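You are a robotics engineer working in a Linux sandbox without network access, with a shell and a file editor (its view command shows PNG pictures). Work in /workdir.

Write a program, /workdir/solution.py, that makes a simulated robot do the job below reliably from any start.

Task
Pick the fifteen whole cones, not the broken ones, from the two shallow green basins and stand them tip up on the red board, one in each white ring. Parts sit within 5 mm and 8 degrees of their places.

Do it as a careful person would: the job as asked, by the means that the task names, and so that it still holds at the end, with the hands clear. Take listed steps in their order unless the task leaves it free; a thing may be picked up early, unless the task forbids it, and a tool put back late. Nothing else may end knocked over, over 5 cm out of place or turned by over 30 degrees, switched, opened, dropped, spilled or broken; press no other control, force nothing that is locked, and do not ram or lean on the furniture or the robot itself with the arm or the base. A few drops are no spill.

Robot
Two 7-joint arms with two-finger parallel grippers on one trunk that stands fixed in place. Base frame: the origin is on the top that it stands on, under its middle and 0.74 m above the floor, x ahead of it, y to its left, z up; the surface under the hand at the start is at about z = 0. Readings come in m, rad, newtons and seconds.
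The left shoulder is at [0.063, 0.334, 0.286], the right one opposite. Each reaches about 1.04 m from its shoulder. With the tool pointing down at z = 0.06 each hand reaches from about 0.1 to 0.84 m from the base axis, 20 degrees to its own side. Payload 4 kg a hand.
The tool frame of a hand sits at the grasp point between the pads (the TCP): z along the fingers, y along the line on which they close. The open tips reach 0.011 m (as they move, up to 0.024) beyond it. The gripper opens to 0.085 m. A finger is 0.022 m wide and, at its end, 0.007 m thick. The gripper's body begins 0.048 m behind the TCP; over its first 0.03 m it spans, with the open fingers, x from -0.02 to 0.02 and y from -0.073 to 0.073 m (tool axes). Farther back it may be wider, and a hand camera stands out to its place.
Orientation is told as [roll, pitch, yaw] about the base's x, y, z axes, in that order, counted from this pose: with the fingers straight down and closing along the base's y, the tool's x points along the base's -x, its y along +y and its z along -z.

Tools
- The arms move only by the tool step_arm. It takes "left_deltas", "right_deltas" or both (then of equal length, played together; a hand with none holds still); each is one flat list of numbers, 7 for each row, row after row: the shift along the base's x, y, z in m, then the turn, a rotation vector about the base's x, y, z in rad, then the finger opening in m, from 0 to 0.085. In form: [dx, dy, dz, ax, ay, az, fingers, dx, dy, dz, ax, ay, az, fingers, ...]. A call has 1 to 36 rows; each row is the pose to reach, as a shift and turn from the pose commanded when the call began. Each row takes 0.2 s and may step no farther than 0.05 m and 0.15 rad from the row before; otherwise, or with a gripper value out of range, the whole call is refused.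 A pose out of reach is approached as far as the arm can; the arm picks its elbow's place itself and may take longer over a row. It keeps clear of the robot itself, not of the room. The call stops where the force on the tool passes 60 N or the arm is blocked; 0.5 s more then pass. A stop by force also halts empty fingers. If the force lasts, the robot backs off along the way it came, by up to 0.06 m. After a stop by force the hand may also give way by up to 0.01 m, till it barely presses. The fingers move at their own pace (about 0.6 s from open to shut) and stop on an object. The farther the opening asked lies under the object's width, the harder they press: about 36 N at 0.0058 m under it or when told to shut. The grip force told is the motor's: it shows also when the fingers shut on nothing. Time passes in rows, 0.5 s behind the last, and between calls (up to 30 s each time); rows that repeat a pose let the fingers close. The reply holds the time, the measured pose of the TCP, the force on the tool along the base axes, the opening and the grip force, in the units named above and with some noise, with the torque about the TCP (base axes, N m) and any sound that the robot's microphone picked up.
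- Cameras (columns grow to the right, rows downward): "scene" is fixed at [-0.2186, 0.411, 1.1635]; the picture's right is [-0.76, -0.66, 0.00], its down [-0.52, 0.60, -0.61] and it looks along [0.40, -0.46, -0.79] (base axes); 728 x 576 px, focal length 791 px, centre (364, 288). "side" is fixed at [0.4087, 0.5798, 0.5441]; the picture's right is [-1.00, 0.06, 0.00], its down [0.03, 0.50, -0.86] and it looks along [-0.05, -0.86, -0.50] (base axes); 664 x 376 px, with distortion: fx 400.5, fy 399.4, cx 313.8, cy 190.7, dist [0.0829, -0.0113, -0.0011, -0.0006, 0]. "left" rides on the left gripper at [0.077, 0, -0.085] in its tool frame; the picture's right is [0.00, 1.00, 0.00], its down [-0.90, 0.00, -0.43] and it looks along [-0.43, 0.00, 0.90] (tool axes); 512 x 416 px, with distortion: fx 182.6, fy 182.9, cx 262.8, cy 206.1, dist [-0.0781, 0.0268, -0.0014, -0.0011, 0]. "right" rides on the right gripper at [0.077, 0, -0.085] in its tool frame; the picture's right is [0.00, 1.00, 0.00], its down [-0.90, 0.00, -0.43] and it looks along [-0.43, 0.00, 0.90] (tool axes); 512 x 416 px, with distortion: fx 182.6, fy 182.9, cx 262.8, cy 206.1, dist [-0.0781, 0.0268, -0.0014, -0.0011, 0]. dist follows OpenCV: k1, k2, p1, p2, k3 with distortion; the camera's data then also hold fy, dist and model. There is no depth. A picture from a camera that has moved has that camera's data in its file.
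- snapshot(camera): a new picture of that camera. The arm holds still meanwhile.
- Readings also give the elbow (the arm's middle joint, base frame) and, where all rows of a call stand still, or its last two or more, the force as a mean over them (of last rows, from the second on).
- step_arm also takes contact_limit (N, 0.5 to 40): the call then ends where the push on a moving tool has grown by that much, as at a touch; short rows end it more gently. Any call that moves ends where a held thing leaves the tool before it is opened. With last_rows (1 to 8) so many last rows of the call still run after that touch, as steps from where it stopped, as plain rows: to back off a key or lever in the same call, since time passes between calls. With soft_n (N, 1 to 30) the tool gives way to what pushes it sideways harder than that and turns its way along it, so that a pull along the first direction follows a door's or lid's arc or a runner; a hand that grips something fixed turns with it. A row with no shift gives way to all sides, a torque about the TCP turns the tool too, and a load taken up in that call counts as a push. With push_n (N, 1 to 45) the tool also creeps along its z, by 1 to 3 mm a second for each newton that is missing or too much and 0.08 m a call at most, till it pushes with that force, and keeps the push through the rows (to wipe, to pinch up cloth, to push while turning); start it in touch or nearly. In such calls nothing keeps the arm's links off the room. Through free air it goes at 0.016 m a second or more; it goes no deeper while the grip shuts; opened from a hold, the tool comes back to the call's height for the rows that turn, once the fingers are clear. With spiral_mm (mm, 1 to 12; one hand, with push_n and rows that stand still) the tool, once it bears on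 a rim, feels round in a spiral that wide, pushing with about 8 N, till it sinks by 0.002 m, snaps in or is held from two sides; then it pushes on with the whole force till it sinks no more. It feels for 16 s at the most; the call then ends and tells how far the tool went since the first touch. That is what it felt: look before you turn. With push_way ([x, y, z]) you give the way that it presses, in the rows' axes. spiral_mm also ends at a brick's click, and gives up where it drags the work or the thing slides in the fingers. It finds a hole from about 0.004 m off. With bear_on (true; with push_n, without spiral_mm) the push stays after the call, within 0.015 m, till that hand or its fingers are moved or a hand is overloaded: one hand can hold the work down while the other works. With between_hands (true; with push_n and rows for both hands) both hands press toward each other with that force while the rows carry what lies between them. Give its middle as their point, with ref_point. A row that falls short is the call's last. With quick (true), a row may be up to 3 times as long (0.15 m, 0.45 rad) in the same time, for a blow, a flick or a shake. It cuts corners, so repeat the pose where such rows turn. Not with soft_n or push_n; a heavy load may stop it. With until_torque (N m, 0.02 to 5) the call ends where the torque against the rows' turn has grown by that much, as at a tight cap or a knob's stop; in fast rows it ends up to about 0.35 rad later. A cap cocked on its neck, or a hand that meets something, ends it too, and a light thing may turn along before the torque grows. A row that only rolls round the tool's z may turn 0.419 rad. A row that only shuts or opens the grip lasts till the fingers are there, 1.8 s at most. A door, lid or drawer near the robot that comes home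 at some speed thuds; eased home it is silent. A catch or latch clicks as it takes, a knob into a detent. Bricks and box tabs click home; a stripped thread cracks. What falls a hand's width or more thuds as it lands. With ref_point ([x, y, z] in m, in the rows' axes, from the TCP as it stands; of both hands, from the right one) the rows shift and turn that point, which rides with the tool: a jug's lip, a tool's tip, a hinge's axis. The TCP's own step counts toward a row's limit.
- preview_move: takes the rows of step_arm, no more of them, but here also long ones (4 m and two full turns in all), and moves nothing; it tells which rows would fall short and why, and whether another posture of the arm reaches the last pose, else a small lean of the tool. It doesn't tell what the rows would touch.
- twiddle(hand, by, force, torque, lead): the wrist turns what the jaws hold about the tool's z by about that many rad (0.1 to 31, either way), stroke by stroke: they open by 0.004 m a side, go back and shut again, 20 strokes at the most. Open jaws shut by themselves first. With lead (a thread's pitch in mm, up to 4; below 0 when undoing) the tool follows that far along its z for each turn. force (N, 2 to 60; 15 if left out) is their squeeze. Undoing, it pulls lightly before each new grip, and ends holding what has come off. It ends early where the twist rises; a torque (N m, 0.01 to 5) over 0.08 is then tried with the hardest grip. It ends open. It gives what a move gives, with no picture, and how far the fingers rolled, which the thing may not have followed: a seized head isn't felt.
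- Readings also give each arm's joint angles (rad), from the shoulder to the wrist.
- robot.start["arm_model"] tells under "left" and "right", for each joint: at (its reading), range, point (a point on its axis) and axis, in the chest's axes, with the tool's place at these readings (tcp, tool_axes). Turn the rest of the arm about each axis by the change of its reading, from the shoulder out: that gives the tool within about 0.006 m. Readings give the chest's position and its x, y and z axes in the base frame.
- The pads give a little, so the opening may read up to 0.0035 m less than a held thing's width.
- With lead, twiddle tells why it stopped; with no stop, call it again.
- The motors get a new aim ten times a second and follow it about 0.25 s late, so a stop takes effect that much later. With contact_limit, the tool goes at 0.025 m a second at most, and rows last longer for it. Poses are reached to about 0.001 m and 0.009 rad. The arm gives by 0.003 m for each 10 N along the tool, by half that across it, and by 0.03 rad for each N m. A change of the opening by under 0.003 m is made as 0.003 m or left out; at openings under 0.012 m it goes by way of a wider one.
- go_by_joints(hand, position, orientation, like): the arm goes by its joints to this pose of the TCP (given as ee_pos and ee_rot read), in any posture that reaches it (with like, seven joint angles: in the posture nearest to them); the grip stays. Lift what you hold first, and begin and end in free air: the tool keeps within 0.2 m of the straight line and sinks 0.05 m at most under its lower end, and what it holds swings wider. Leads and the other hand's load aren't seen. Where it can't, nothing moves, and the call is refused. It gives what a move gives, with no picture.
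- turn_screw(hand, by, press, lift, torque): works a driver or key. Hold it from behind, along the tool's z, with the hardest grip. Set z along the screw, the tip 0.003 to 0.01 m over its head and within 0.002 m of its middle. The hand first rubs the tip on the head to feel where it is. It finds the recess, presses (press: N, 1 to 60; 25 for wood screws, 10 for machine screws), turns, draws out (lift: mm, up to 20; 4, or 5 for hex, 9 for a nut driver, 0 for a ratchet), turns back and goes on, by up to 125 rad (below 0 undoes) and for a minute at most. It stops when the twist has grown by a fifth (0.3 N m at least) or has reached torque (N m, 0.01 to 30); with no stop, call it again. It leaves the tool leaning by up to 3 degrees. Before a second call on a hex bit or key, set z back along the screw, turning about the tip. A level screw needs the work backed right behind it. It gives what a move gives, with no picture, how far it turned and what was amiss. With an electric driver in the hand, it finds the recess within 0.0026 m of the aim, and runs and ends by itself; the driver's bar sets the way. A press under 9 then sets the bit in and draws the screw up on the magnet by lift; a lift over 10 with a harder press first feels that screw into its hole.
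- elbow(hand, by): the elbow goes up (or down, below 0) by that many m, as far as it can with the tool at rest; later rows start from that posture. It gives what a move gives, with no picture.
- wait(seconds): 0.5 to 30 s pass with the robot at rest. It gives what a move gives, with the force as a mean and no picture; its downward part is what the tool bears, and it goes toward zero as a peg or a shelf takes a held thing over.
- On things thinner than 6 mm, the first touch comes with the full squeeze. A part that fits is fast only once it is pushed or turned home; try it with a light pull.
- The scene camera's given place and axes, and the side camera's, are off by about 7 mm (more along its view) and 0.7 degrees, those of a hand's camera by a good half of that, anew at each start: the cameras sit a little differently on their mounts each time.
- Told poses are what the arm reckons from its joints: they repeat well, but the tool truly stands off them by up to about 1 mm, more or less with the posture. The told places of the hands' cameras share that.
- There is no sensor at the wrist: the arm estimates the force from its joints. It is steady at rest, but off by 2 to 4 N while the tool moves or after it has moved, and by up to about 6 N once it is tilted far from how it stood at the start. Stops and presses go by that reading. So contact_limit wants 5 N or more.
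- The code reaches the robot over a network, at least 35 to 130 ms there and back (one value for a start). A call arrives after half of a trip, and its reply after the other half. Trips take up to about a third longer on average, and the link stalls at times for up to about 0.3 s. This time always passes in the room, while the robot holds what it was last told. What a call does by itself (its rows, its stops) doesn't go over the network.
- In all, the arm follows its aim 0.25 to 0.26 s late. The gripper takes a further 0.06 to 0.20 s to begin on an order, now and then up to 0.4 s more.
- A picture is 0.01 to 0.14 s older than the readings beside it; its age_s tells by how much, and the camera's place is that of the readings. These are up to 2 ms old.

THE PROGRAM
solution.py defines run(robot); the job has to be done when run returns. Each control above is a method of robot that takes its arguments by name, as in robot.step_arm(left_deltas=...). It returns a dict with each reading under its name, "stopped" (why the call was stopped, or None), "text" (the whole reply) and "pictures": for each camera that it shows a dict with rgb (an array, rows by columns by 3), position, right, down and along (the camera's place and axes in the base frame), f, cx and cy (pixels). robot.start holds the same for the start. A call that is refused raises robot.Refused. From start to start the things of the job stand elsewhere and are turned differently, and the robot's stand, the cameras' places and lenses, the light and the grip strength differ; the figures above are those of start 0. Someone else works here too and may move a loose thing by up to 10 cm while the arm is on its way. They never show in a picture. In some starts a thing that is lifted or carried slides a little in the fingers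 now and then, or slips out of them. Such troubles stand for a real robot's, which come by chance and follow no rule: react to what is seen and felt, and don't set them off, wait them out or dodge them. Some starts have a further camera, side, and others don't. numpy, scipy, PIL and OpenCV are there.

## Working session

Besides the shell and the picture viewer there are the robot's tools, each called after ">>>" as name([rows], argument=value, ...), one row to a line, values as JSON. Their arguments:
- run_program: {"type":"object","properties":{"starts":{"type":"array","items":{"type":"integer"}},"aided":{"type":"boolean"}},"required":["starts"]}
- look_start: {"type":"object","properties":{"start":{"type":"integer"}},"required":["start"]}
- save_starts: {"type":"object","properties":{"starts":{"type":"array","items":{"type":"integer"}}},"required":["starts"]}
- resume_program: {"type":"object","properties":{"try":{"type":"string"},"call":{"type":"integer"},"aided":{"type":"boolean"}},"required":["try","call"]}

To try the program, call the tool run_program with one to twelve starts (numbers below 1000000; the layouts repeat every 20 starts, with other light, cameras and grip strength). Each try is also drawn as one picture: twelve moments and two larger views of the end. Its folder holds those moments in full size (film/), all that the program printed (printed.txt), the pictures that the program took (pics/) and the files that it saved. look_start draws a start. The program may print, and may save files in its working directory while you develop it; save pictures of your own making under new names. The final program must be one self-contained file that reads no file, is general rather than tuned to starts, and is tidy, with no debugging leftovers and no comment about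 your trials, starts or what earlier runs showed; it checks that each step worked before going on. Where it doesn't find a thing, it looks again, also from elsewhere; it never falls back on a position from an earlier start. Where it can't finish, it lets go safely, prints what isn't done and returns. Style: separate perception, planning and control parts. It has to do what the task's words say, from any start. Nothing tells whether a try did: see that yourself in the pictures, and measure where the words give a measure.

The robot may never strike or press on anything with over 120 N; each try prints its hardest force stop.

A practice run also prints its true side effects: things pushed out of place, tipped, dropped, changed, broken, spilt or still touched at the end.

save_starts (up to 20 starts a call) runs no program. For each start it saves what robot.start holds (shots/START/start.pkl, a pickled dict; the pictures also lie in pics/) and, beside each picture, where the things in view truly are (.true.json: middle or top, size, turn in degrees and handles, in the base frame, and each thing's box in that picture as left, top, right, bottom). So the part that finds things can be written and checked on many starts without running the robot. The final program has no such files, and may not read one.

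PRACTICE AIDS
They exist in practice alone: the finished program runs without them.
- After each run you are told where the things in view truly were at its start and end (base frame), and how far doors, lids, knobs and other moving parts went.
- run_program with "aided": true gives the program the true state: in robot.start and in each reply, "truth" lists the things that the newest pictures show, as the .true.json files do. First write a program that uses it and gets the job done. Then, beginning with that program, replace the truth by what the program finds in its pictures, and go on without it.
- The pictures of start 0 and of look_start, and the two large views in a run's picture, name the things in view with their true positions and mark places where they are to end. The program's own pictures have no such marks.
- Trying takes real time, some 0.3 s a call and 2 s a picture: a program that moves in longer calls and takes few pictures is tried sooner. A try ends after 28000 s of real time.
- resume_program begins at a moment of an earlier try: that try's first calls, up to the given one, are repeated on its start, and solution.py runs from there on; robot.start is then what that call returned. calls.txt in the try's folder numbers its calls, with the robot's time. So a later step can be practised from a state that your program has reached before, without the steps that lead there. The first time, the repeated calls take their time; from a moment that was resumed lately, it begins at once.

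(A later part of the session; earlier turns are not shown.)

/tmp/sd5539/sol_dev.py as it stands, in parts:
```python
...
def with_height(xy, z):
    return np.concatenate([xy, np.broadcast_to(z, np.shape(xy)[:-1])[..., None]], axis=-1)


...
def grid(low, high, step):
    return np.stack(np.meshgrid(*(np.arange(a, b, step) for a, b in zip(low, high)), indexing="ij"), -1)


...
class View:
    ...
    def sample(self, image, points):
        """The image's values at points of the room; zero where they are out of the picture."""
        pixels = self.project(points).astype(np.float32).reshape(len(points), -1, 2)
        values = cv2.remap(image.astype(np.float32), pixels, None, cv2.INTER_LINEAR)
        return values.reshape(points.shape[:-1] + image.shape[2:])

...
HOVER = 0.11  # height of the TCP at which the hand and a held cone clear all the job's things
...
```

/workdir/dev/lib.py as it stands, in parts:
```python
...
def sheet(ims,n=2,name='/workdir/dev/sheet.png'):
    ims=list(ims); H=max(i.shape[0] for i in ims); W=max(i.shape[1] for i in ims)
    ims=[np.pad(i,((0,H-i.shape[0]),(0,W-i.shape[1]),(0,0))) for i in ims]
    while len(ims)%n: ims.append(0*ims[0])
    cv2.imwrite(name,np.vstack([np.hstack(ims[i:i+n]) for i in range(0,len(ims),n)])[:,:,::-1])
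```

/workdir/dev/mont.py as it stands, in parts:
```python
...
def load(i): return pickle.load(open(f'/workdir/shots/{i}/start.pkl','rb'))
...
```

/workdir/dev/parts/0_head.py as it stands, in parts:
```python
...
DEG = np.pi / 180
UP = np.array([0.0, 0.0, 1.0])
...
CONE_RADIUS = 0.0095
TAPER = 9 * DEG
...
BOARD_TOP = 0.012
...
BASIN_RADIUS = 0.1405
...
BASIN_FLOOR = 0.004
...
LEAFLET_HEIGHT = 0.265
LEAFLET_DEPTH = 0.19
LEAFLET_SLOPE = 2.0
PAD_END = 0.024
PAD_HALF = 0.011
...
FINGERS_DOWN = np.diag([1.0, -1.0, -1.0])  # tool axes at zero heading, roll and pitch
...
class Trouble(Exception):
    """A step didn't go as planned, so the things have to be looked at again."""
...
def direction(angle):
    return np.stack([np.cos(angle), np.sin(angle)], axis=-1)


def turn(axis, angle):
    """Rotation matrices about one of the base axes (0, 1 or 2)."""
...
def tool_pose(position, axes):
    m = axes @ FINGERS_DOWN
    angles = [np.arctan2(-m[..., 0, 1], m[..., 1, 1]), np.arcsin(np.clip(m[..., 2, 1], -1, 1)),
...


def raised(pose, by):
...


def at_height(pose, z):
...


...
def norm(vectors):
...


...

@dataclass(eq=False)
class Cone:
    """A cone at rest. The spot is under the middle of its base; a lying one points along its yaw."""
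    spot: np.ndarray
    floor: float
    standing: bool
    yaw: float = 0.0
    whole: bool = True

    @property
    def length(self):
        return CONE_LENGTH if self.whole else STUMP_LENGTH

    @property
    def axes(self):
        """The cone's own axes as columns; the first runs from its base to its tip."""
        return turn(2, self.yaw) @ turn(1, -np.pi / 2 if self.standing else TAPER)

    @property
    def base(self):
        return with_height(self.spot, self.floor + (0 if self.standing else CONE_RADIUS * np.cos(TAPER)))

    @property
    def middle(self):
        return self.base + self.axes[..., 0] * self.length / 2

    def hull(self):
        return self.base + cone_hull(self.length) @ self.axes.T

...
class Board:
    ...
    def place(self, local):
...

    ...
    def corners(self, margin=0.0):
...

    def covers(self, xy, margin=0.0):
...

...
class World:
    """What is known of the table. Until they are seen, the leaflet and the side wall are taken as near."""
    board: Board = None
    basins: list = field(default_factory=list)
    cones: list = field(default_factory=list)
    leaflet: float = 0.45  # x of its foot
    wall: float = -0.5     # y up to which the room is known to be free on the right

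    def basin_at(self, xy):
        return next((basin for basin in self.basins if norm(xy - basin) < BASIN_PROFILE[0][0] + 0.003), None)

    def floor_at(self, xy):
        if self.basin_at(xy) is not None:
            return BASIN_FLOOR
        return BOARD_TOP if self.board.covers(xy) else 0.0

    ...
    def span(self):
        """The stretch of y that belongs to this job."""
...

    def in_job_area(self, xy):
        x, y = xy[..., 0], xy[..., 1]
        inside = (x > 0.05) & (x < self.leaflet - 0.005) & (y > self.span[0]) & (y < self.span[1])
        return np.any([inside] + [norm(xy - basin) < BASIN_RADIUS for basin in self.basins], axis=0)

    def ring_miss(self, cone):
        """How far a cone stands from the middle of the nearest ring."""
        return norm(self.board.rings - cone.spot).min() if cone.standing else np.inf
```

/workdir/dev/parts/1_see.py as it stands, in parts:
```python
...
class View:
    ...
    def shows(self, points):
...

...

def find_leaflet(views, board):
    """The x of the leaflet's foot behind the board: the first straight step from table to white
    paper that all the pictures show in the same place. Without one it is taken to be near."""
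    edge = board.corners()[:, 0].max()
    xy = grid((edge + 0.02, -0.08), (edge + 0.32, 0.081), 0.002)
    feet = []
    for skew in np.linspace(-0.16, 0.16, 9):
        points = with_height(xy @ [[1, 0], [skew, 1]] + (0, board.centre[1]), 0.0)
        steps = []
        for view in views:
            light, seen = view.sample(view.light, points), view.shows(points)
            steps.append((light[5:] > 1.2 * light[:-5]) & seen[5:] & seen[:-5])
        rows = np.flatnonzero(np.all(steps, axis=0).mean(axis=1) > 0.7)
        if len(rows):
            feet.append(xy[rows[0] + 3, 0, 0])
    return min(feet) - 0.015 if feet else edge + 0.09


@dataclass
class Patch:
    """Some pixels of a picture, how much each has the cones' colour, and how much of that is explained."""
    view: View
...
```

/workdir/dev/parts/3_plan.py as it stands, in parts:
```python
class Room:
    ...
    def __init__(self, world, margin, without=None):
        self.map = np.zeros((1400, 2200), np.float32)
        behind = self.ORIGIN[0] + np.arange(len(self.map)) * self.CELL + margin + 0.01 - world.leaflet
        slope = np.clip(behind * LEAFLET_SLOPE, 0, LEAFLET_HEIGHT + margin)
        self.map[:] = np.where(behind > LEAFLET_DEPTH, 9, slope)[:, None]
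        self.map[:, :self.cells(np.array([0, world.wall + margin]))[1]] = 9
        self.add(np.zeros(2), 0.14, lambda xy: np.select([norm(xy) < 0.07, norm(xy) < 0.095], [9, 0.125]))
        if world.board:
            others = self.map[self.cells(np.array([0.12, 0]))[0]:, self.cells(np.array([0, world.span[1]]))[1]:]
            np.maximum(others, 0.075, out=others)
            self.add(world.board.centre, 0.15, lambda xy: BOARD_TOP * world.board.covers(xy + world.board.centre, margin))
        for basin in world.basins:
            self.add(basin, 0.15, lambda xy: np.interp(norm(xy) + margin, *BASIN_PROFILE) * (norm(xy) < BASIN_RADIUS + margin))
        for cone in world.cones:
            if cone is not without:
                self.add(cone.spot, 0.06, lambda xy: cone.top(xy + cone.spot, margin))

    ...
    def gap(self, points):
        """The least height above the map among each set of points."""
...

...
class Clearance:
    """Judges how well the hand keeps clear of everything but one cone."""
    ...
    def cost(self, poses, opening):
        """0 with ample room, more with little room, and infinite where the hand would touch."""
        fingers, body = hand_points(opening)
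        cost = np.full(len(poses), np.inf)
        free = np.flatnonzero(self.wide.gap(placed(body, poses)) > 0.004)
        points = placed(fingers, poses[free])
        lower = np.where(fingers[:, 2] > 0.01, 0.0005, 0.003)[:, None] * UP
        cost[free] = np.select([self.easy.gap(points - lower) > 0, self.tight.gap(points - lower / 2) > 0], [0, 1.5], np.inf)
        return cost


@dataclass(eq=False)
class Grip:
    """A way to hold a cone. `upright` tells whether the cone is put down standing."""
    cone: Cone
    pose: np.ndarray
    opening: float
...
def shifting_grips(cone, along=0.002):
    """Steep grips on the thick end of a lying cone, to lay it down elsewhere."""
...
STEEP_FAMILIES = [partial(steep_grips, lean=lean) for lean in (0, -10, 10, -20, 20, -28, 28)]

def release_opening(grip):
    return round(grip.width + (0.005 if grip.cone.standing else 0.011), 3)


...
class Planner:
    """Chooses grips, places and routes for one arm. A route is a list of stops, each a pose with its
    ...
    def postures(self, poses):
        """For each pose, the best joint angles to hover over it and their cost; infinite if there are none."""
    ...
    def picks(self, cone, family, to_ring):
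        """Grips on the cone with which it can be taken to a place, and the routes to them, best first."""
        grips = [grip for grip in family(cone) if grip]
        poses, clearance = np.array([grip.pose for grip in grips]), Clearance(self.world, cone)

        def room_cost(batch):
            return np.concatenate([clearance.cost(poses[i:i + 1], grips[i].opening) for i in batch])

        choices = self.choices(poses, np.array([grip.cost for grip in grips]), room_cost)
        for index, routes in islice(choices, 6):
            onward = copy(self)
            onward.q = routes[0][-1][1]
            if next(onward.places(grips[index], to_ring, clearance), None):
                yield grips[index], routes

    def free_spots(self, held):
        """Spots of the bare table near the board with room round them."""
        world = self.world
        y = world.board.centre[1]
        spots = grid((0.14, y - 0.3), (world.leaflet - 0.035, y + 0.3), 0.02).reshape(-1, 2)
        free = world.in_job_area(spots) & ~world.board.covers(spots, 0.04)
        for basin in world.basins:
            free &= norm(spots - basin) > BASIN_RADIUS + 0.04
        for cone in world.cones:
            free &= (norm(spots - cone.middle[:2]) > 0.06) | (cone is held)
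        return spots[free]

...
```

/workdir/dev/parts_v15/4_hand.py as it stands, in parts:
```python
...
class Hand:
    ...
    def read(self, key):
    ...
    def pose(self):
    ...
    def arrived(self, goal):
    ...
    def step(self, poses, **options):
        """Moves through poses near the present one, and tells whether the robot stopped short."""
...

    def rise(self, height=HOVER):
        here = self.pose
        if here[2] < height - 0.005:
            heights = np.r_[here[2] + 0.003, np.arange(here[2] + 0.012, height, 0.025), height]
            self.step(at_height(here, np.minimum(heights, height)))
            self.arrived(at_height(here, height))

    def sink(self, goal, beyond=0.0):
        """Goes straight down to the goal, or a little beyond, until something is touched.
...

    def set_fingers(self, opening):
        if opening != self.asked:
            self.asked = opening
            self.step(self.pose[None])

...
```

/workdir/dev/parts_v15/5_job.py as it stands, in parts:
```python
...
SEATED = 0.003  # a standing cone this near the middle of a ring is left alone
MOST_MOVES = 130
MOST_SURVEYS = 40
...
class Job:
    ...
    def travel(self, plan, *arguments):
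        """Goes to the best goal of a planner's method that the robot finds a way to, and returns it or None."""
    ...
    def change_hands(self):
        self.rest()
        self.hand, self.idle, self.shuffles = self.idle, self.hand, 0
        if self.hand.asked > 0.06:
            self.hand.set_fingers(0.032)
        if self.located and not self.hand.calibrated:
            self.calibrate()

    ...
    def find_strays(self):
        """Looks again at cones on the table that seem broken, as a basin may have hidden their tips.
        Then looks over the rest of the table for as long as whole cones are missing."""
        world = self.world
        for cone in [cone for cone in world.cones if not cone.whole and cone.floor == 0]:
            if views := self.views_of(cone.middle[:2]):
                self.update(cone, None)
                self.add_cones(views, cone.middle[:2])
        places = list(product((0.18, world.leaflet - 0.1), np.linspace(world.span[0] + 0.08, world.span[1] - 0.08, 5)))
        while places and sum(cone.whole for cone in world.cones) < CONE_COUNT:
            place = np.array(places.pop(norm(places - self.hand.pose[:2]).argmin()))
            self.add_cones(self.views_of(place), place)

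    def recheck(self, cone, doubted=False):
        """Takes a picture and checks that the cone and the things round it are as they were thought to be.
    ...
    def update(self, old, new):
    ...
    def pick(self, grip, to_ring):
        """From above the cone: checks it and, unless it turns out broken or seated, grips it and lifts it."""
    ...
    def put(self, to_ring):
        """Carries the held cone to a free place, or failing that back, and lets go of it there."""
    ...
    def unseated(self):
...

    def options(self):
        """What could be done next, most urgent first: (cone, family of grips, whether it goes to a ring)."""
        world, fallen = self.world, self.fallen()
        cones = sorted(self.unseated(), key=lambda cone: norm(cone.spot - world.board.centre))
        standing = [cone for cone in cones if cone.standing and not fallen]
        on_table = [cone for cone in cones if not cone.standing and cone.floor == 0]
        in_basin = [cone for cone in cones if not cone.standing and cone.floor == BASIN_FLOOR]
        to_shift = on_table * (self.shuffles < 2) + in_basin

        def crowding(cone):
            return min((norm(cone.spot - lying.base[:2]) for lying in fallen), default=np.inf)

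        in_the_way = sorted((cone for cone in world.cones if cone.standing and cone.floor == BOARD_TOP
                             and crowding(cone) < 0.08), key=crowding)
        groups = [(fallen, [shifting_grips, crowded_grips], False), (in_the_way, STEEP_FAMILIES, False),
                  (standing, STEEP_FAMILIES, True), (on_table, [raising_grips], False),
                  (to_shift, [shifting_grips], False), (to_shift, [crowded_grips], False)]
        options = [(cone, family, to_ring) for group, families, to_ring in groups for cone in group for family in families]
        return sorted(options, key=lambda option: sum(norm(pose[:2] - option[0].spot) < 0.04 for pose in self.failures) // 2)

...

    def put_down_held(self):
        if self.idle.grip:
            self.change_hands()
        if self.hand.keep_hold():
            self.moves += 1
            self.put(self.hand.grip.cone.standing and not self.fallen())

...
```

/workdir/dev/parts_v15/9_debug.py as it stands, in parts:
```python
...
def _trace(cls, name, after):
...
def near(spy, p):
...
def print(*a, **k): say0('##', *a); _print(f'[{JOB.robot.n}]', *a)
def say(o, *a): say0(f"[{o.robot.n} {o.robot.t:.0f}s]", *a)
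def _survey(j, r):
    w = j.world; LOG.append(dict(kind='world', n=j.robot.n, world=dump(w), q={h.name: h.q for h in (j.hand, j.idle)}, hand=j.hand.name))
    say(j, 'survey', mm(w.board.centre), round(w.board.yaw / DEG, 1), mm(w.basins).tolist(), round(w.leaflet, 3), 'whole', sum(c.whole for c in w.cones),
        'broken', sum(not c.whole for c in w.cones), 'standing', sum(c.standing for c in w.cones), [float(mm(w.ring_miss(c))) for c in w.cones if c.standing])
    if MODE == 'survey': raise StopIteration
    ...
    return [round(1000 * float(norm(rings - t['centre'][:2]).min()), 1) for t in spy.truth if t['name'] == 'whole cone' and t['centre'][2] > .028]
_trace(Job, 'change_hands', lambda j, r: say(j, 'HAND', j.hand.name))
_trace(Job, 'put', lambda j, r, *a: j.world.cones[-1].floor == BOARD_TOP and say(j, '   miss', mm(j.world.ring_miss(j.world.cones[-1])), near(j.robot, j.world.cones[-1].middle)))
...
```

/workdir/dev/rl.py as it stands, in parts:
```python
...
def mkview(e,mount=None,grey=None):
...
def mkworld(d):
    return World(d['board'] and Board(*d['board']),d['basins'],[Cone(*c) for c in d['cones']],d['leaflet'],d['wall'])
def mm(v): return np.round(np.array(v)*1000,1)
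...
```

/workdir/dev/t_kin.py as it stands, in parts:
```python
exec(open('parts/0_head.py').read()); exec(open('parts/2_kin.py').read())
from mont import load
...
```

```bash
cd /workdir/dev; cat > t1.py <<'E'
from rl import *
ims=[]
for d in sorted(glob.glob('/workdir/runs/01[4567]*/log.pkl')):
    L=pickle.load(open(d,'rb')); W=mkworld([e for e in L if e['kind']=='world'][0]['world'])
    T=[t for e in L if e['kind']=='look' for t in e['truth'] if 'leaflet' in t['name'] and abs(t['centre'][1]-W.board.centre[1])<.3]
    s=int(d.split('start')[1].split('/')[0])%20
    if T: t=T[0]; print(s,mm(t['centre']),mm(t['size']),t['yaw'],'board',mm(W.board.centre),'dy',mm(t['centre'][1]-W.board.centre[1]),'foot-est',mm(t['centre'][0]-W.leaflet))
    else: print(s,'none',mm(W.board.centre),mm(W.leaflet))
    if s in(15,8,9):
        e=[e for e in L if e['kind']=='look' and 'survey' in e['by'] and 'views_of' in e['by']][:2]
        for x in e:
            v=mkview(x); xy=grid((.3,W.board.centre[1]-.35),(.75,W.board.centre[1]+.35),.0015)
            im=v.sample(v.raw*v.open[...,None],with_height(xy,0.)); im[int((W.leaflet-.3)/.0015),::4]=(255,0,255)
            ims.append(np.clip(im*1.2,0,255).astype(np.uint8)[::-1,::-1])
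sheet(ims,2)
E
python3 t1.py
```

```text
11 none [ 344.8 -309.6] 531.9
12 [ 643. -396.  133.] [420. 193. 265.] -93.0 board [ 345.3 -309.8] dy -86.2 foot-est 106.5
13 none [ 345.5 -259.3] 528.7
14 [ 615. -267.  133.] [420. 193. 265.] -88.0 board [ 294.3 -260.4] dy -6.6 foot-est 111.0
15 [ 603. -345.  133.] [420. 193. 265.] -93.0 board [ 295.4 -360. ] dy 15.0 foot-est 110.5
16 [ 636. -326.  133.] [420. 193. 265.] -89.0 board [ 345.2 -359.6] dy 33.6 foot-est 107.7
17 [ 594. -326.  133.] [420. 193. 265.] -94.0 board [ 294.9 -259.6] dy -66.4 foot-est 107.7
18 [ 593. -142.  133.] [420. 193. 265.] -89.0 board [ 294.6 -260.4] dy 118.4 foot-est 109.2
19 [ 675. -125.  133.] [420. 193. 265.] -88.0 board [344.5 -60.5] dy -64.5 foot-est 111.1
2 [ 648. -109.  133.] [420. 193. 265.] -97.0 board [344.6 -60. ] dy -49.0 foot-est 106.2
3 [ 643. -398.  133.] [420. 193. 265.] -82.0 board [ 345.8 -310. ] dy -88.0 foot-est 122.0
4 [ 642. -295.  133.] [420. 193. 265.] -99.0 board [ 345.2 -359.8] dy 64.8 foot-est 123.7
12 [ 643. -396.  133.] [420. 193. 265.] -93.0 board [ 345.3 -309.9] dy -86.1 foot-est 106.5
15 [ 603. -345.  133.] [420. 193. 265.] -93.0 board [ 295.5 -359.9] dy 14.9 foot-est 112.3
5 [ 615. -316.  133.] [420. 193. 265.] -88.0 board [ 345.3 -259.7] dy -56.3 foot-est 112.6
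6 [ 641. -396.  133.] [420. 193. 265.] -96.0 board [ 344.4 -359.4] dy -36.6 foot-est 107.6
7 [ 631. -318.  133.] [420. 193. 265.] -89.0 board [ 344.9 -259.7] dy -58.3 foot-est 111.0
8 [ 580. -475.  133.] [420. 193. 265.] -95.0 board [ 295.1 -409.9] dy -65.1 foot-est 107.1
9 [ 660. -344.  133.] [420. 193. 265.] -85.0 board [ 345.1 -409.8] dy 65.8 foot-est 103.9
0 [ 658. -295.  133.] [420. 193. 265.] -95.0 board [ 343.5 -260. ] dy -35.0 foot-est 110.8
```

View /workdir/dev/sheet.png

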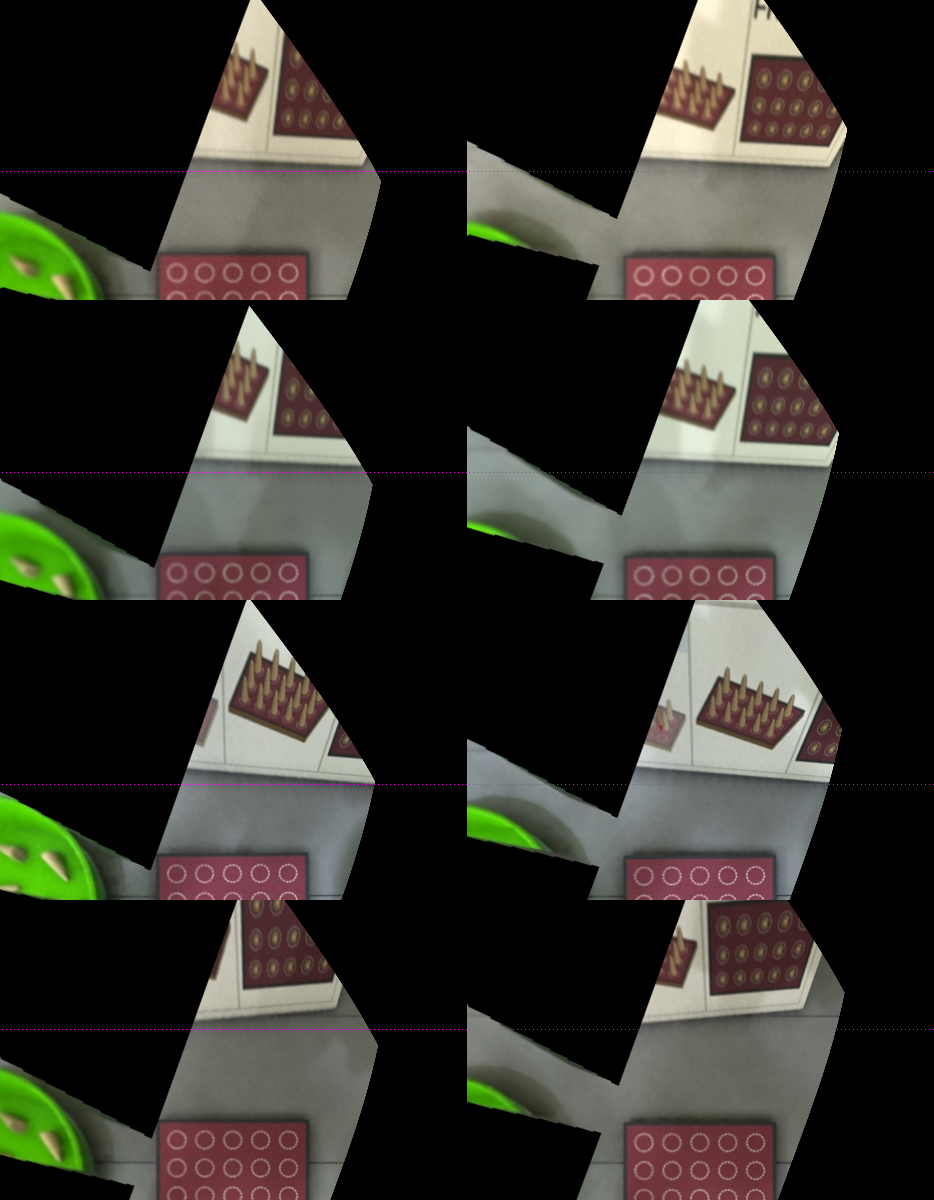

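```bash
cd /workdir/dev; python3 - <<'E'
def rep(a,b):
    global s
    assert s.count(a)==1,a
    s=s.replace(a,b)
p='parts/0_head.py'; s=open(p).read()
rep('''    def hull(self):''','''    def rolled(self, by):
        """The lying cone after its thick end has rolled this far to its left, round the point that it tapers to."""
        reach = CONE_RADIUS / np.tan(TAPER)
        yaw = self.yaw - by / reach
        return replace(self, spot=self.spot + reach * (direction(self.yaw) - direction(yaw)), yaw=yaw)

    def hull(self):''')
rep('''    leaflet: float = 0.45  # x of its foot
    wall: float = -0.5     # y up to which the room is known to be free on the right
''','''    leaflet: tuple = ((-1, 1), (0.44, 0.44))  # y and x of two points on its foot
    wall: float = -0.5                        # y up to which the room is known to be free on the right

    def foot(self, y):
        """How far ahead the table is free of the leaflet."""
        return np.interp(y, *self.leaflet)
''')
rep("(x < self.leaflet - 0.005)","(x < self.foot(y))")
rep('''    def ring_miss(self, cone):''','''    def way_out(self, cone):
        """The level shift that draws a cone on the table out from under the rim of a basin."""
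        for basin in self.basins:
            depth = BASIN_RADIUS + 0.002 - norm(cone.hull()[:, :2] - basin).min()
            if cone.floor == 0 and depth > 0:
                return depth * (cone.middle[:2] - basin) / norm(cone.middle[:2] - basin)
        return np.zeros(2)

    def ring_miss(self, cone):''')
open(p,'w').write(s)

p='parts/1_see.py'; s=open(p).read()
a=s.index("def find_leaflet"); b=s.index("@dataclass\nclass Patch")
s=s[:a]+'''def find_leaflet(views, board):
    """The y and x of two points on the leaflet's foot behind the board: the first straight step from table
    to white paper that all the pictures show in the same place. Without one it is taken to be near."""
    edge, ends, skews = board.corners()[:, 0].max(), np.array([-0.25, 0.25]), np.linspace(-0.2, 0.2, 21)
    xy = grid((edge + 0.02, -0.12), (edge + 0.32, 0.121), 0.002)
    shares, sharpness = [], []
    for skew in skews:
        points = with_height(xy @ [[1, 0], [skew, 1]] + (0, board.centre[1]), 0.0)
        light = np.array([view.sample(view.light, points) for view in views]) + 0.01
        seen = np.all([view.shows(points) for view in views], axis=0)
        seen = seen[6:] & seen[:-6]
        shares.append((seen & (light[:, 6:] > 1.2 * light[:, :-6]).all(axis=0)).sum(axis=1) / np.maximum(seen.sum(axis=1), 60))
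        sharpness.append((seen * np.clip(light[:, 4:-2] / light[:, 2:-4], 1, 1.5).mean(axis=0) - seen).sum(axis=1))
    steps = np.argwhere(np.array(shares) > 0.65)
    if not len(steps):
        return board.centre[1] + ends, np.full(2, edge + 0.08)
    skew, row = max(steps[steps[:, 1] < steps[:, 1].min() + 10], key=lambda step: sharpness[step[0]][step[1]])
    return board.centre[1] + ends, xy[row + 3, 0, 0] + skews[skew] * ends


'''+s[b:]
open(p,'w').write(s)

p='parts/3_plan.py'; s=open(p).read()
rep('''        self.map = np.zeros((1400, 2200), np.float32)
        behind = self.ORIGIN[0] + np.arange(len(self.map)) * self.CELL + margin + 0.01 - world.leaflet
        slope = np.clip(behind * LEAFLET_SLOPE, 0, LEAFLET_HEIGHT + margin)
        self.map[:] = np.where(behind > LEAFLET_DEPTH, 9, slope)[:, None]
''','''        x, y = (start + np.arange(count) * self.CELL for start, count in zip(self.ORIGIN, (1400, 2200)))
        behind = np.float32(x[:, None] + 2 * margin + 0.002) - np.float32(world.foot(y))
        self.map = np.clip(behind * LEAFLET_SLOPE, 0, LEAFLET_HEIGHT + margin)
        self.map[behind > LEAFLET_DEPTH] = 9
''')
rep('''        spots = grid((0.14, y - 0.3), (world.leaflet - 0.035, y + 0.3), 0.02).reshape(-1, 2)
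        free = world.in_job_area(spots) & ~world.board.covers(spots, 0.04)
''','''        spots = grid((0.14, y - 0.3), (0.6, y + 0.3), 0.02).reshape(-1, 2)
        free = world.in_job_area(spots) & ~world.board.covers(spots, 0.04) & (spots[:, 0] < world.foot(spots[:, 1]) - 0.055)
''')
rep('''def release_opening(grip):''','''@dataclass(eq=False)
class Stroke:
    """A way to roll a lying cone under the shut fingertips, from the pose that touches it to the end pose."""
    cone: Cone
    pose: np.ndarray
    end: np.ndarray
    result: Cone
    cost: float


def rolling_strokes(cone, side):
    """Strokes on the thick end that roll the cone to its left (side 1) or right (-1), the hand leaning that way."""
    heading = cone.yaw + side * np.pi / 2
    ahead = with_height(direction(heading), 0.0)
    for (lean, flip), length, aside in product(((0, 0), (0, np.pi), (12, 0), (24, 0), (33, 0)),
                                               (0.016, 0.012, 0.008, 0.005), (0, 0.004, -0.004)):
        axes = turn(2, heading) @ turn(1, lean * DEG) @ turn(2, flip) @ FINGERS_DOWN
        face = ahead * np.cos(lean * DEG) - UP * np.sin(lean * DEG)
        touched = cone.base + with_height(direction(cone.yaw), 0.0) * (0.002 + aside) - CONE_RADIUS * axes[:, 2]
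        position = touched - PAD_END * axes[:, 2] - (length + 0.003 - PAD_HALF) * face
        poses = tool_pose(position, axes), tool_pose(position + length * (ahead + face), axes)
        yield Stroke(cone, *poses, cone.rolled(side * length), lean / 15 + 200 * (0.016 - length + abs(aside) / 2))


def release_opening(grip):''')
rep('''    def free_spots(self, held):''','''    def rolls_needed(self, cone, side, clearance):
        """How many short rolls to that side give the hand room to grip the cone; infinite if none do."""
        for count in range(8):
            rolled = cone.rolled(side * count * 0.008)
            if count > 2 and clearance.wide.gap(rolled.base[None]) < 0:
                break
            grips = [grip for grip in shifting_grips(rolled) if grip]
            poses = np.array([grip.pose for grip in grips])
            costs = self.postures(poses)[1] + clearance.grip_costs(grips)
            if np.isfinite(costs).any():
                return count
        return np.inf

    def strokes(self, cone):
        """Strokes that roll a hemmed-in cone toward where it can be gripped, and the routes to them, best first."""
        clearance = Clearance(self.world, cone)
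        needed = {side: self.rolls_needed(cone, side, clearance) for side in (1, -1)}
        side = min(needed, key=needed.get)
        if not 0 < needed[side] < np.inf:
            return
        strokes = list(rolling_strokes(cone, side))
        poses, ends = (np.array([getattr(stroke, name) for stroke in strokes]) for name in ("pose", "end"))

        def room_cost(batch):
            return clearance.cost(raised(poses[batch], -0.001), 0.0) + clearance.cost(ends[batch], 0.0)

        for index, routes in self.choices(poses, np.array([stroke.cost for stroke in strokes]), room_cost):
            yield strokes[index], routes

    def free_spots(self, held):''')
rep('''        poses, clearance = np.array([grip.pose for grip in grips]), Clearance(self.world, cone)

        def room_cost(batch):
            return np.concatenate([clearance.cost(poses[i:i + 1], grips[i].opening) for i in batch])

        choices = self.choices(poses, np.array([grip.cost for grip in grips]), room_cost)
''','''        poses, clearance = np.array([grip.pose for grip in grips]), Clearance(self.world, cone)
        choices = self.choices(poses, np.array([grip.cost for grip in grips]),
                               lambda batch: clearance.grip_costs([grips[index] for index in batch]))
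''')
rep('''        return cost


@dataclass(eq=False)
class Grip:''','''        return cost

    def grip_costs(self, grips):
        return np.concatenate([self.cost(grip.pose[None], grip.opening) for grip in grips])


@dataclass(eq=False)
class Grip:''')
open(p,'w').write(s)

p='parts/4_hand.py'; s=open(p).read()
rep('''    def rise(self, height=HOVER):
        here = self.pose
        if here[2] < height - 0.005:
            heights = np.r_[here[2] + 0.003, np.arange(here[2] + 0.012, height, 0.025), height]
            self.step(at_height(here, np.minimum(heights, height)))
            self.arrived(at_height(here, height))
''','''    def rise(self, height=HOVER, aside=(0.0, 0.0)):
        """Goes up, and that far aside while it is still low."""
        here = self.pose
        if here[2] < height - 0.005:
            heights = np.r_[here[2] + 0.003, np.arange(here[2] + 0.012, height, 0.025), height]
            poses = at_height(here, np.minimum(heights, height))
            poses[:, :2] += np.outer(np.minimum((heights - here[2]) / 0.02, 1), aside)
            self.step(poses)
            self.arrived(poses[-1])
''')
rep('''    def set_fingers(self, opening):''','''    def roll(self, stroke):
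        """Presses lightly on a cone with the shut fingers and draws them over it."""
        self.set_fingers(0.0)
        if self.sink(stroke.pose, beyond=0.003) > 0.005:
            raise Trouble("the hand met something on its way down to the cone")
        start = raised(self.pose, -0.0012)
        way = np.r_[stroke.end[:3] - stroke.pose[:3], 0, 0, 0]
        self.step(start + np.outer(np.r_[0, np.linspace(0, 1, 9), 1], way), contact_limit=18)
        self.rise()

    def set_fingers(self, opening):''')
open(p,'w').write(s)

p='parts/5_job.py'; s=open(p).read()
rep('''        places = list(product((0.18, world.leaflet - 0.1), np.linspace(world.span[0] + 0.08, world.span[1] - 0.08, 5)))
''','''        places = [(x, y) for y in np.linspace(world.span[0] + 0.08, world.span[1] - 0.08, 5) for x in (0.16, world.foot(y) - 0.09)]
        places += [place for basin in world.basins for place in basin + 0.185 * direction(np.arange(8) * 45 * DEG)]
''')
rep('''        self.update(cone, None)
        hand.rise()
''','''        self.update(cone, None)
        hand.rise(aside=self.world.way_out(seen))
''')
a=s.index("    def options(self):"); b=s.index("    def put_down_held")
s=s[:a]+'''    def carry(self, cone, family, to_ring=False):
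        """Takes a cone to a better place in one of a family of grips, and tells whether this hand could."""
        if grip := self.travel(Planner.picks, cone, family, to_ring):
            self.shuffles = 0 if grip.upright else self.shuffles + (cone.floor == 0)
            self.failures.append(grip.pose)
            self.pick(grip, to_ring)
            if self.hand.grip:
                self.put(to_ring)
            self.failures.pop()
        return bool(grip)

    def roll_clear(self, cone):
        """Rolls a cone away from what it lies against, and tells whether this hand could."""
        if stroke := self.travel(Planner.strokes, cone):
            self.failures.append(stroke.pose)
            self.hand.set_fingers(LOOKING_OPENING)
            seen = self.recheck(cone, doubted=True)
            if seen.whole:
                self.moves += 1
                self.hand.roll(stroke)
                self.hand.set_fingers(LOOKING_OPENING)
                self.update(cone, cone := stroke.result)
                seen = self.recheck(cone)
            self.update(cone, seen)
            if norm(seen.spot - stroke.cone.spot) > 0.003:
                self.failures.pop()
        return bool(stroke)

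    def options(self):
        """What could be done next, most urgent first: pairs of a cone and an action to try on it."""
        world, fallen = self.world, self.fallen()
        cones = sorted(self.unseated(), key=lambda cone: norm(cone.spot - world.board.centre))
        standing = [cone for cone in cones if cone.standing and not fallen]
        on_table = [cone for cone in cones if not cone.standing and cone.floor == 0]
        in_basin = [cone for cone in cones if not cone.standing and cone.floor == BASIN_FLOOR]
        to_shift = on_table * (self.shuffles < 2) + in_basin

        def crowding(cone):
            return min((norm(cone.spot - lying.base[:2]) for lying in fallen), default=np.inf)

        def carrying(*families, to_ring=False):
            return [partial(self.carry, family=family, to_ring=to_ring) for family in families]

        in_the_way = sorted((cone for cone in world.cones if cone.standing and cone.floor == BOARD_TOP
                             and crowding(cone) < 0.08), key=crowding)
        groups = [(fallen, carrying(shifting_grips, crowded_grips)), (in_the_way, carrying(*STEEP_FAMILIES)),
                  (fallen, [self.roll_clear]), (standing, carrying(*STEEP_FAMILIES, to_ring=True)),
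                  (on_table, carrying(raising_grips)), (to_shift, carrying(shifting_grips)),
                  (to_shift, carrying(crowded_grips)), (on_table + in_basin, [self.roll_clear])]
        options = [(cone, action) for group, actions in groups for cone in group for action in actions]
        return sorted(options, key=lambda option: sum(norm(pose[:2] - option[0].spot) < 0.04 for pose in self.failures) // 2)

    def move_one(self):
        """Brings one cone a step nearer its ring, and tells whether this hand could."""
        return any(action(cone) for cone, action in self.options())

'''+s[b:]
rep("            self.hand.set_fingers(0.032)","            self.hand.set_fingers(LOOKING_OPENING)")
rep("MOST_MOVES = 130","LOOKING_OPENING = 0.032\nMOST_MOVES = 130")
open(p,'w').write(s)

p='parts/9_debug.py'; s=open(p).read()
rep("round(w.leaflet, 3)","mm(w.leaflet[1])")
rep("_trace(Job, 'change_hands'","""_trace(Hand, 'roll', lambda h, r, st: say(h, h.name[0], 'ROLL', mm(st.cone.spot), round(st.cone.yaw / DEG), st.cone.floor, (st.pose[3:] / DEG).round(), 'to', mm(st.result.spot)))
_trace(Job, 'roll_clear', lambda j, r, c: r and say(j, '   rolled to', mm(j.world.cones[-1].spot), near(j.robot, j.world.cones[-1].middle)))
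_trace(Job, 'change_hands'""")
open(p,'w').write(s)
p='rl.py'; s=open(p).read()
rep("d['leaflet'],d['wall'])","d['leaflet'] if isinstance(d['leaflet'],tuple) else ((-1,1),(d['leaflet']+.012,)*2),d['wall'])")
open(p,'w').write(s)
E
cat > t1.py <<'E'
from rl import *
for d in sorted(glob.glob('/workdir/runs/01[4567]*/log.pkl')):
    L=pickle.load(open(d,'rb')); W=mkworld([e for e in L if e['kind']=='world'][0]['world'])
    T=[t for e in L if e['kind']=='look' for t in e['truth'] if 'leaflet' in t['name'] and abs(t['centre'][1]-W.board.centre[1])<.3]
    out=[]
    for iw in [i for i,e in enumerate(L) if e['kind']=='world'][:6]:
        ls=[mkview(e) for e in [e for e in L[:iw] if e['kind']=='look' and 'survey' in e['by'] and 'views_of' in e['by']][-6:-4]]
        y,x=find_leaflet(ls,W.board)
        if T:
            t=T[0]; a=(t['yaw']+90)*DEG; p=np.array(t['centre'][:2])-.0965*direction(a); x=x-(p[0]-np.tan(a)*(y-p[1]))
        out.append(mm(x).round().astype(int).tolist())
    print(d.split('/')[-2],bool(T),out)
E
python3 t1.py
```

```text
014_start31 False [[509, 589]]
014_start32 True [[1, 4], [1, 4], [6, 0], [1, 4]]
014_start33 False [[543, 553], [546, 546]]
014_start34 True [[-1, 6], [-1, 6], [-1, 6], [-1, 6]]
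014_start35 True [[2, 6], [-47, -73], [2, 6], [7, 1]]
014_start36 True [[4, 3], [-49, -40]]
014_start37 True [[4, -1], [-1, 4]]
014_start38 True [[8, -3], [5, 4], [3, 2], [3, 2]]
014_start39 True [[6, 3], [-1, 6], [4, 1]]
014_start42 True [[3, 1], [5, 3]]
014_start43 True [[5, 5], [5, 5]]
014_start44 True [[3, 4], [3, 4], [1, 2]]
015_start52 True [[1, 4], [6, 0]]
015_start55 True [[2, 6], [7, 1]]
016_start45 True [[6, 4], [4, 2], [-1, 7], [-1, 7], [4, 2], [4, 2]]
016_start46 True [[4, 1], [4, 1], [4, 1], [4, 1], [4, 1], [4, 1]]
017_start47 True [[4, 3], [4, 3], [4, 3], [4, 3], [-3, 6], [4, 3]]
017_start48 True [[5, 1], [3, -1], [3, -1], [3, -1], [3, -1], [3, -1]]
017_start49 True [[2, 6], [2, 6], [2, 6], [2, 6], [5, -1], [2, 6]]
017_start60 True [[2, -2], [2, -2], [4, 0], [-3, 3], [4, 0], [4, 0]]
```

```bash
cd /workdir; ls; ls dev dev/parts; wc -l dev/parts/*; cat dev/build.sh
```

```text
dev
pics
runs
shots
solution.py
start0
dev:
build.sh
col.py
faults_f1.py
faults_stress.py
hand.png
handpic.py
hands.png
kin0.py
lib.py
m0.png
m12.png
m16.png
m4.png
m8.png
meas.py
mont.py
o1.txt
o2.txt
parts
parts_old
parts_v15
rl.py
sheet.png
sheet.py
st.py
t1.py
t2.py
t_kin.py
t_moved.py
t_plan.py
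t_see.py
top.png
top.py

dev/parts:
0_head.py
1_see.py
2_kin.py
3_plan.py
4_hand.py
5_job.py
9_debug.py
  245 dev/parts/0_head.py
  440 dev/parts/1_see.py
   93 dev/parts/2_kin.py
  380 dev/parts/3_plan.py
  136 dev/parts/4_hand.py
  357 dev/parts/5_job.py
  126 dev/parts/9_debug.py
 1777 total
#!/bin/bash
cd /workdir/dev/parts
cat [0-8]*.py > /workdir/solution.py
if [ -n "$1" ]; then sed -e "s/@MODE@/$1/" -e "/@FAULTS@/{r ../faults_$1.py
d}" 9_debug.py >> /workdir/solution.py; fi
python3 -m py_compile /workdir/solution.py && rm -rf /workdir/__pycache__; wc -l /workdir/solution.py
```

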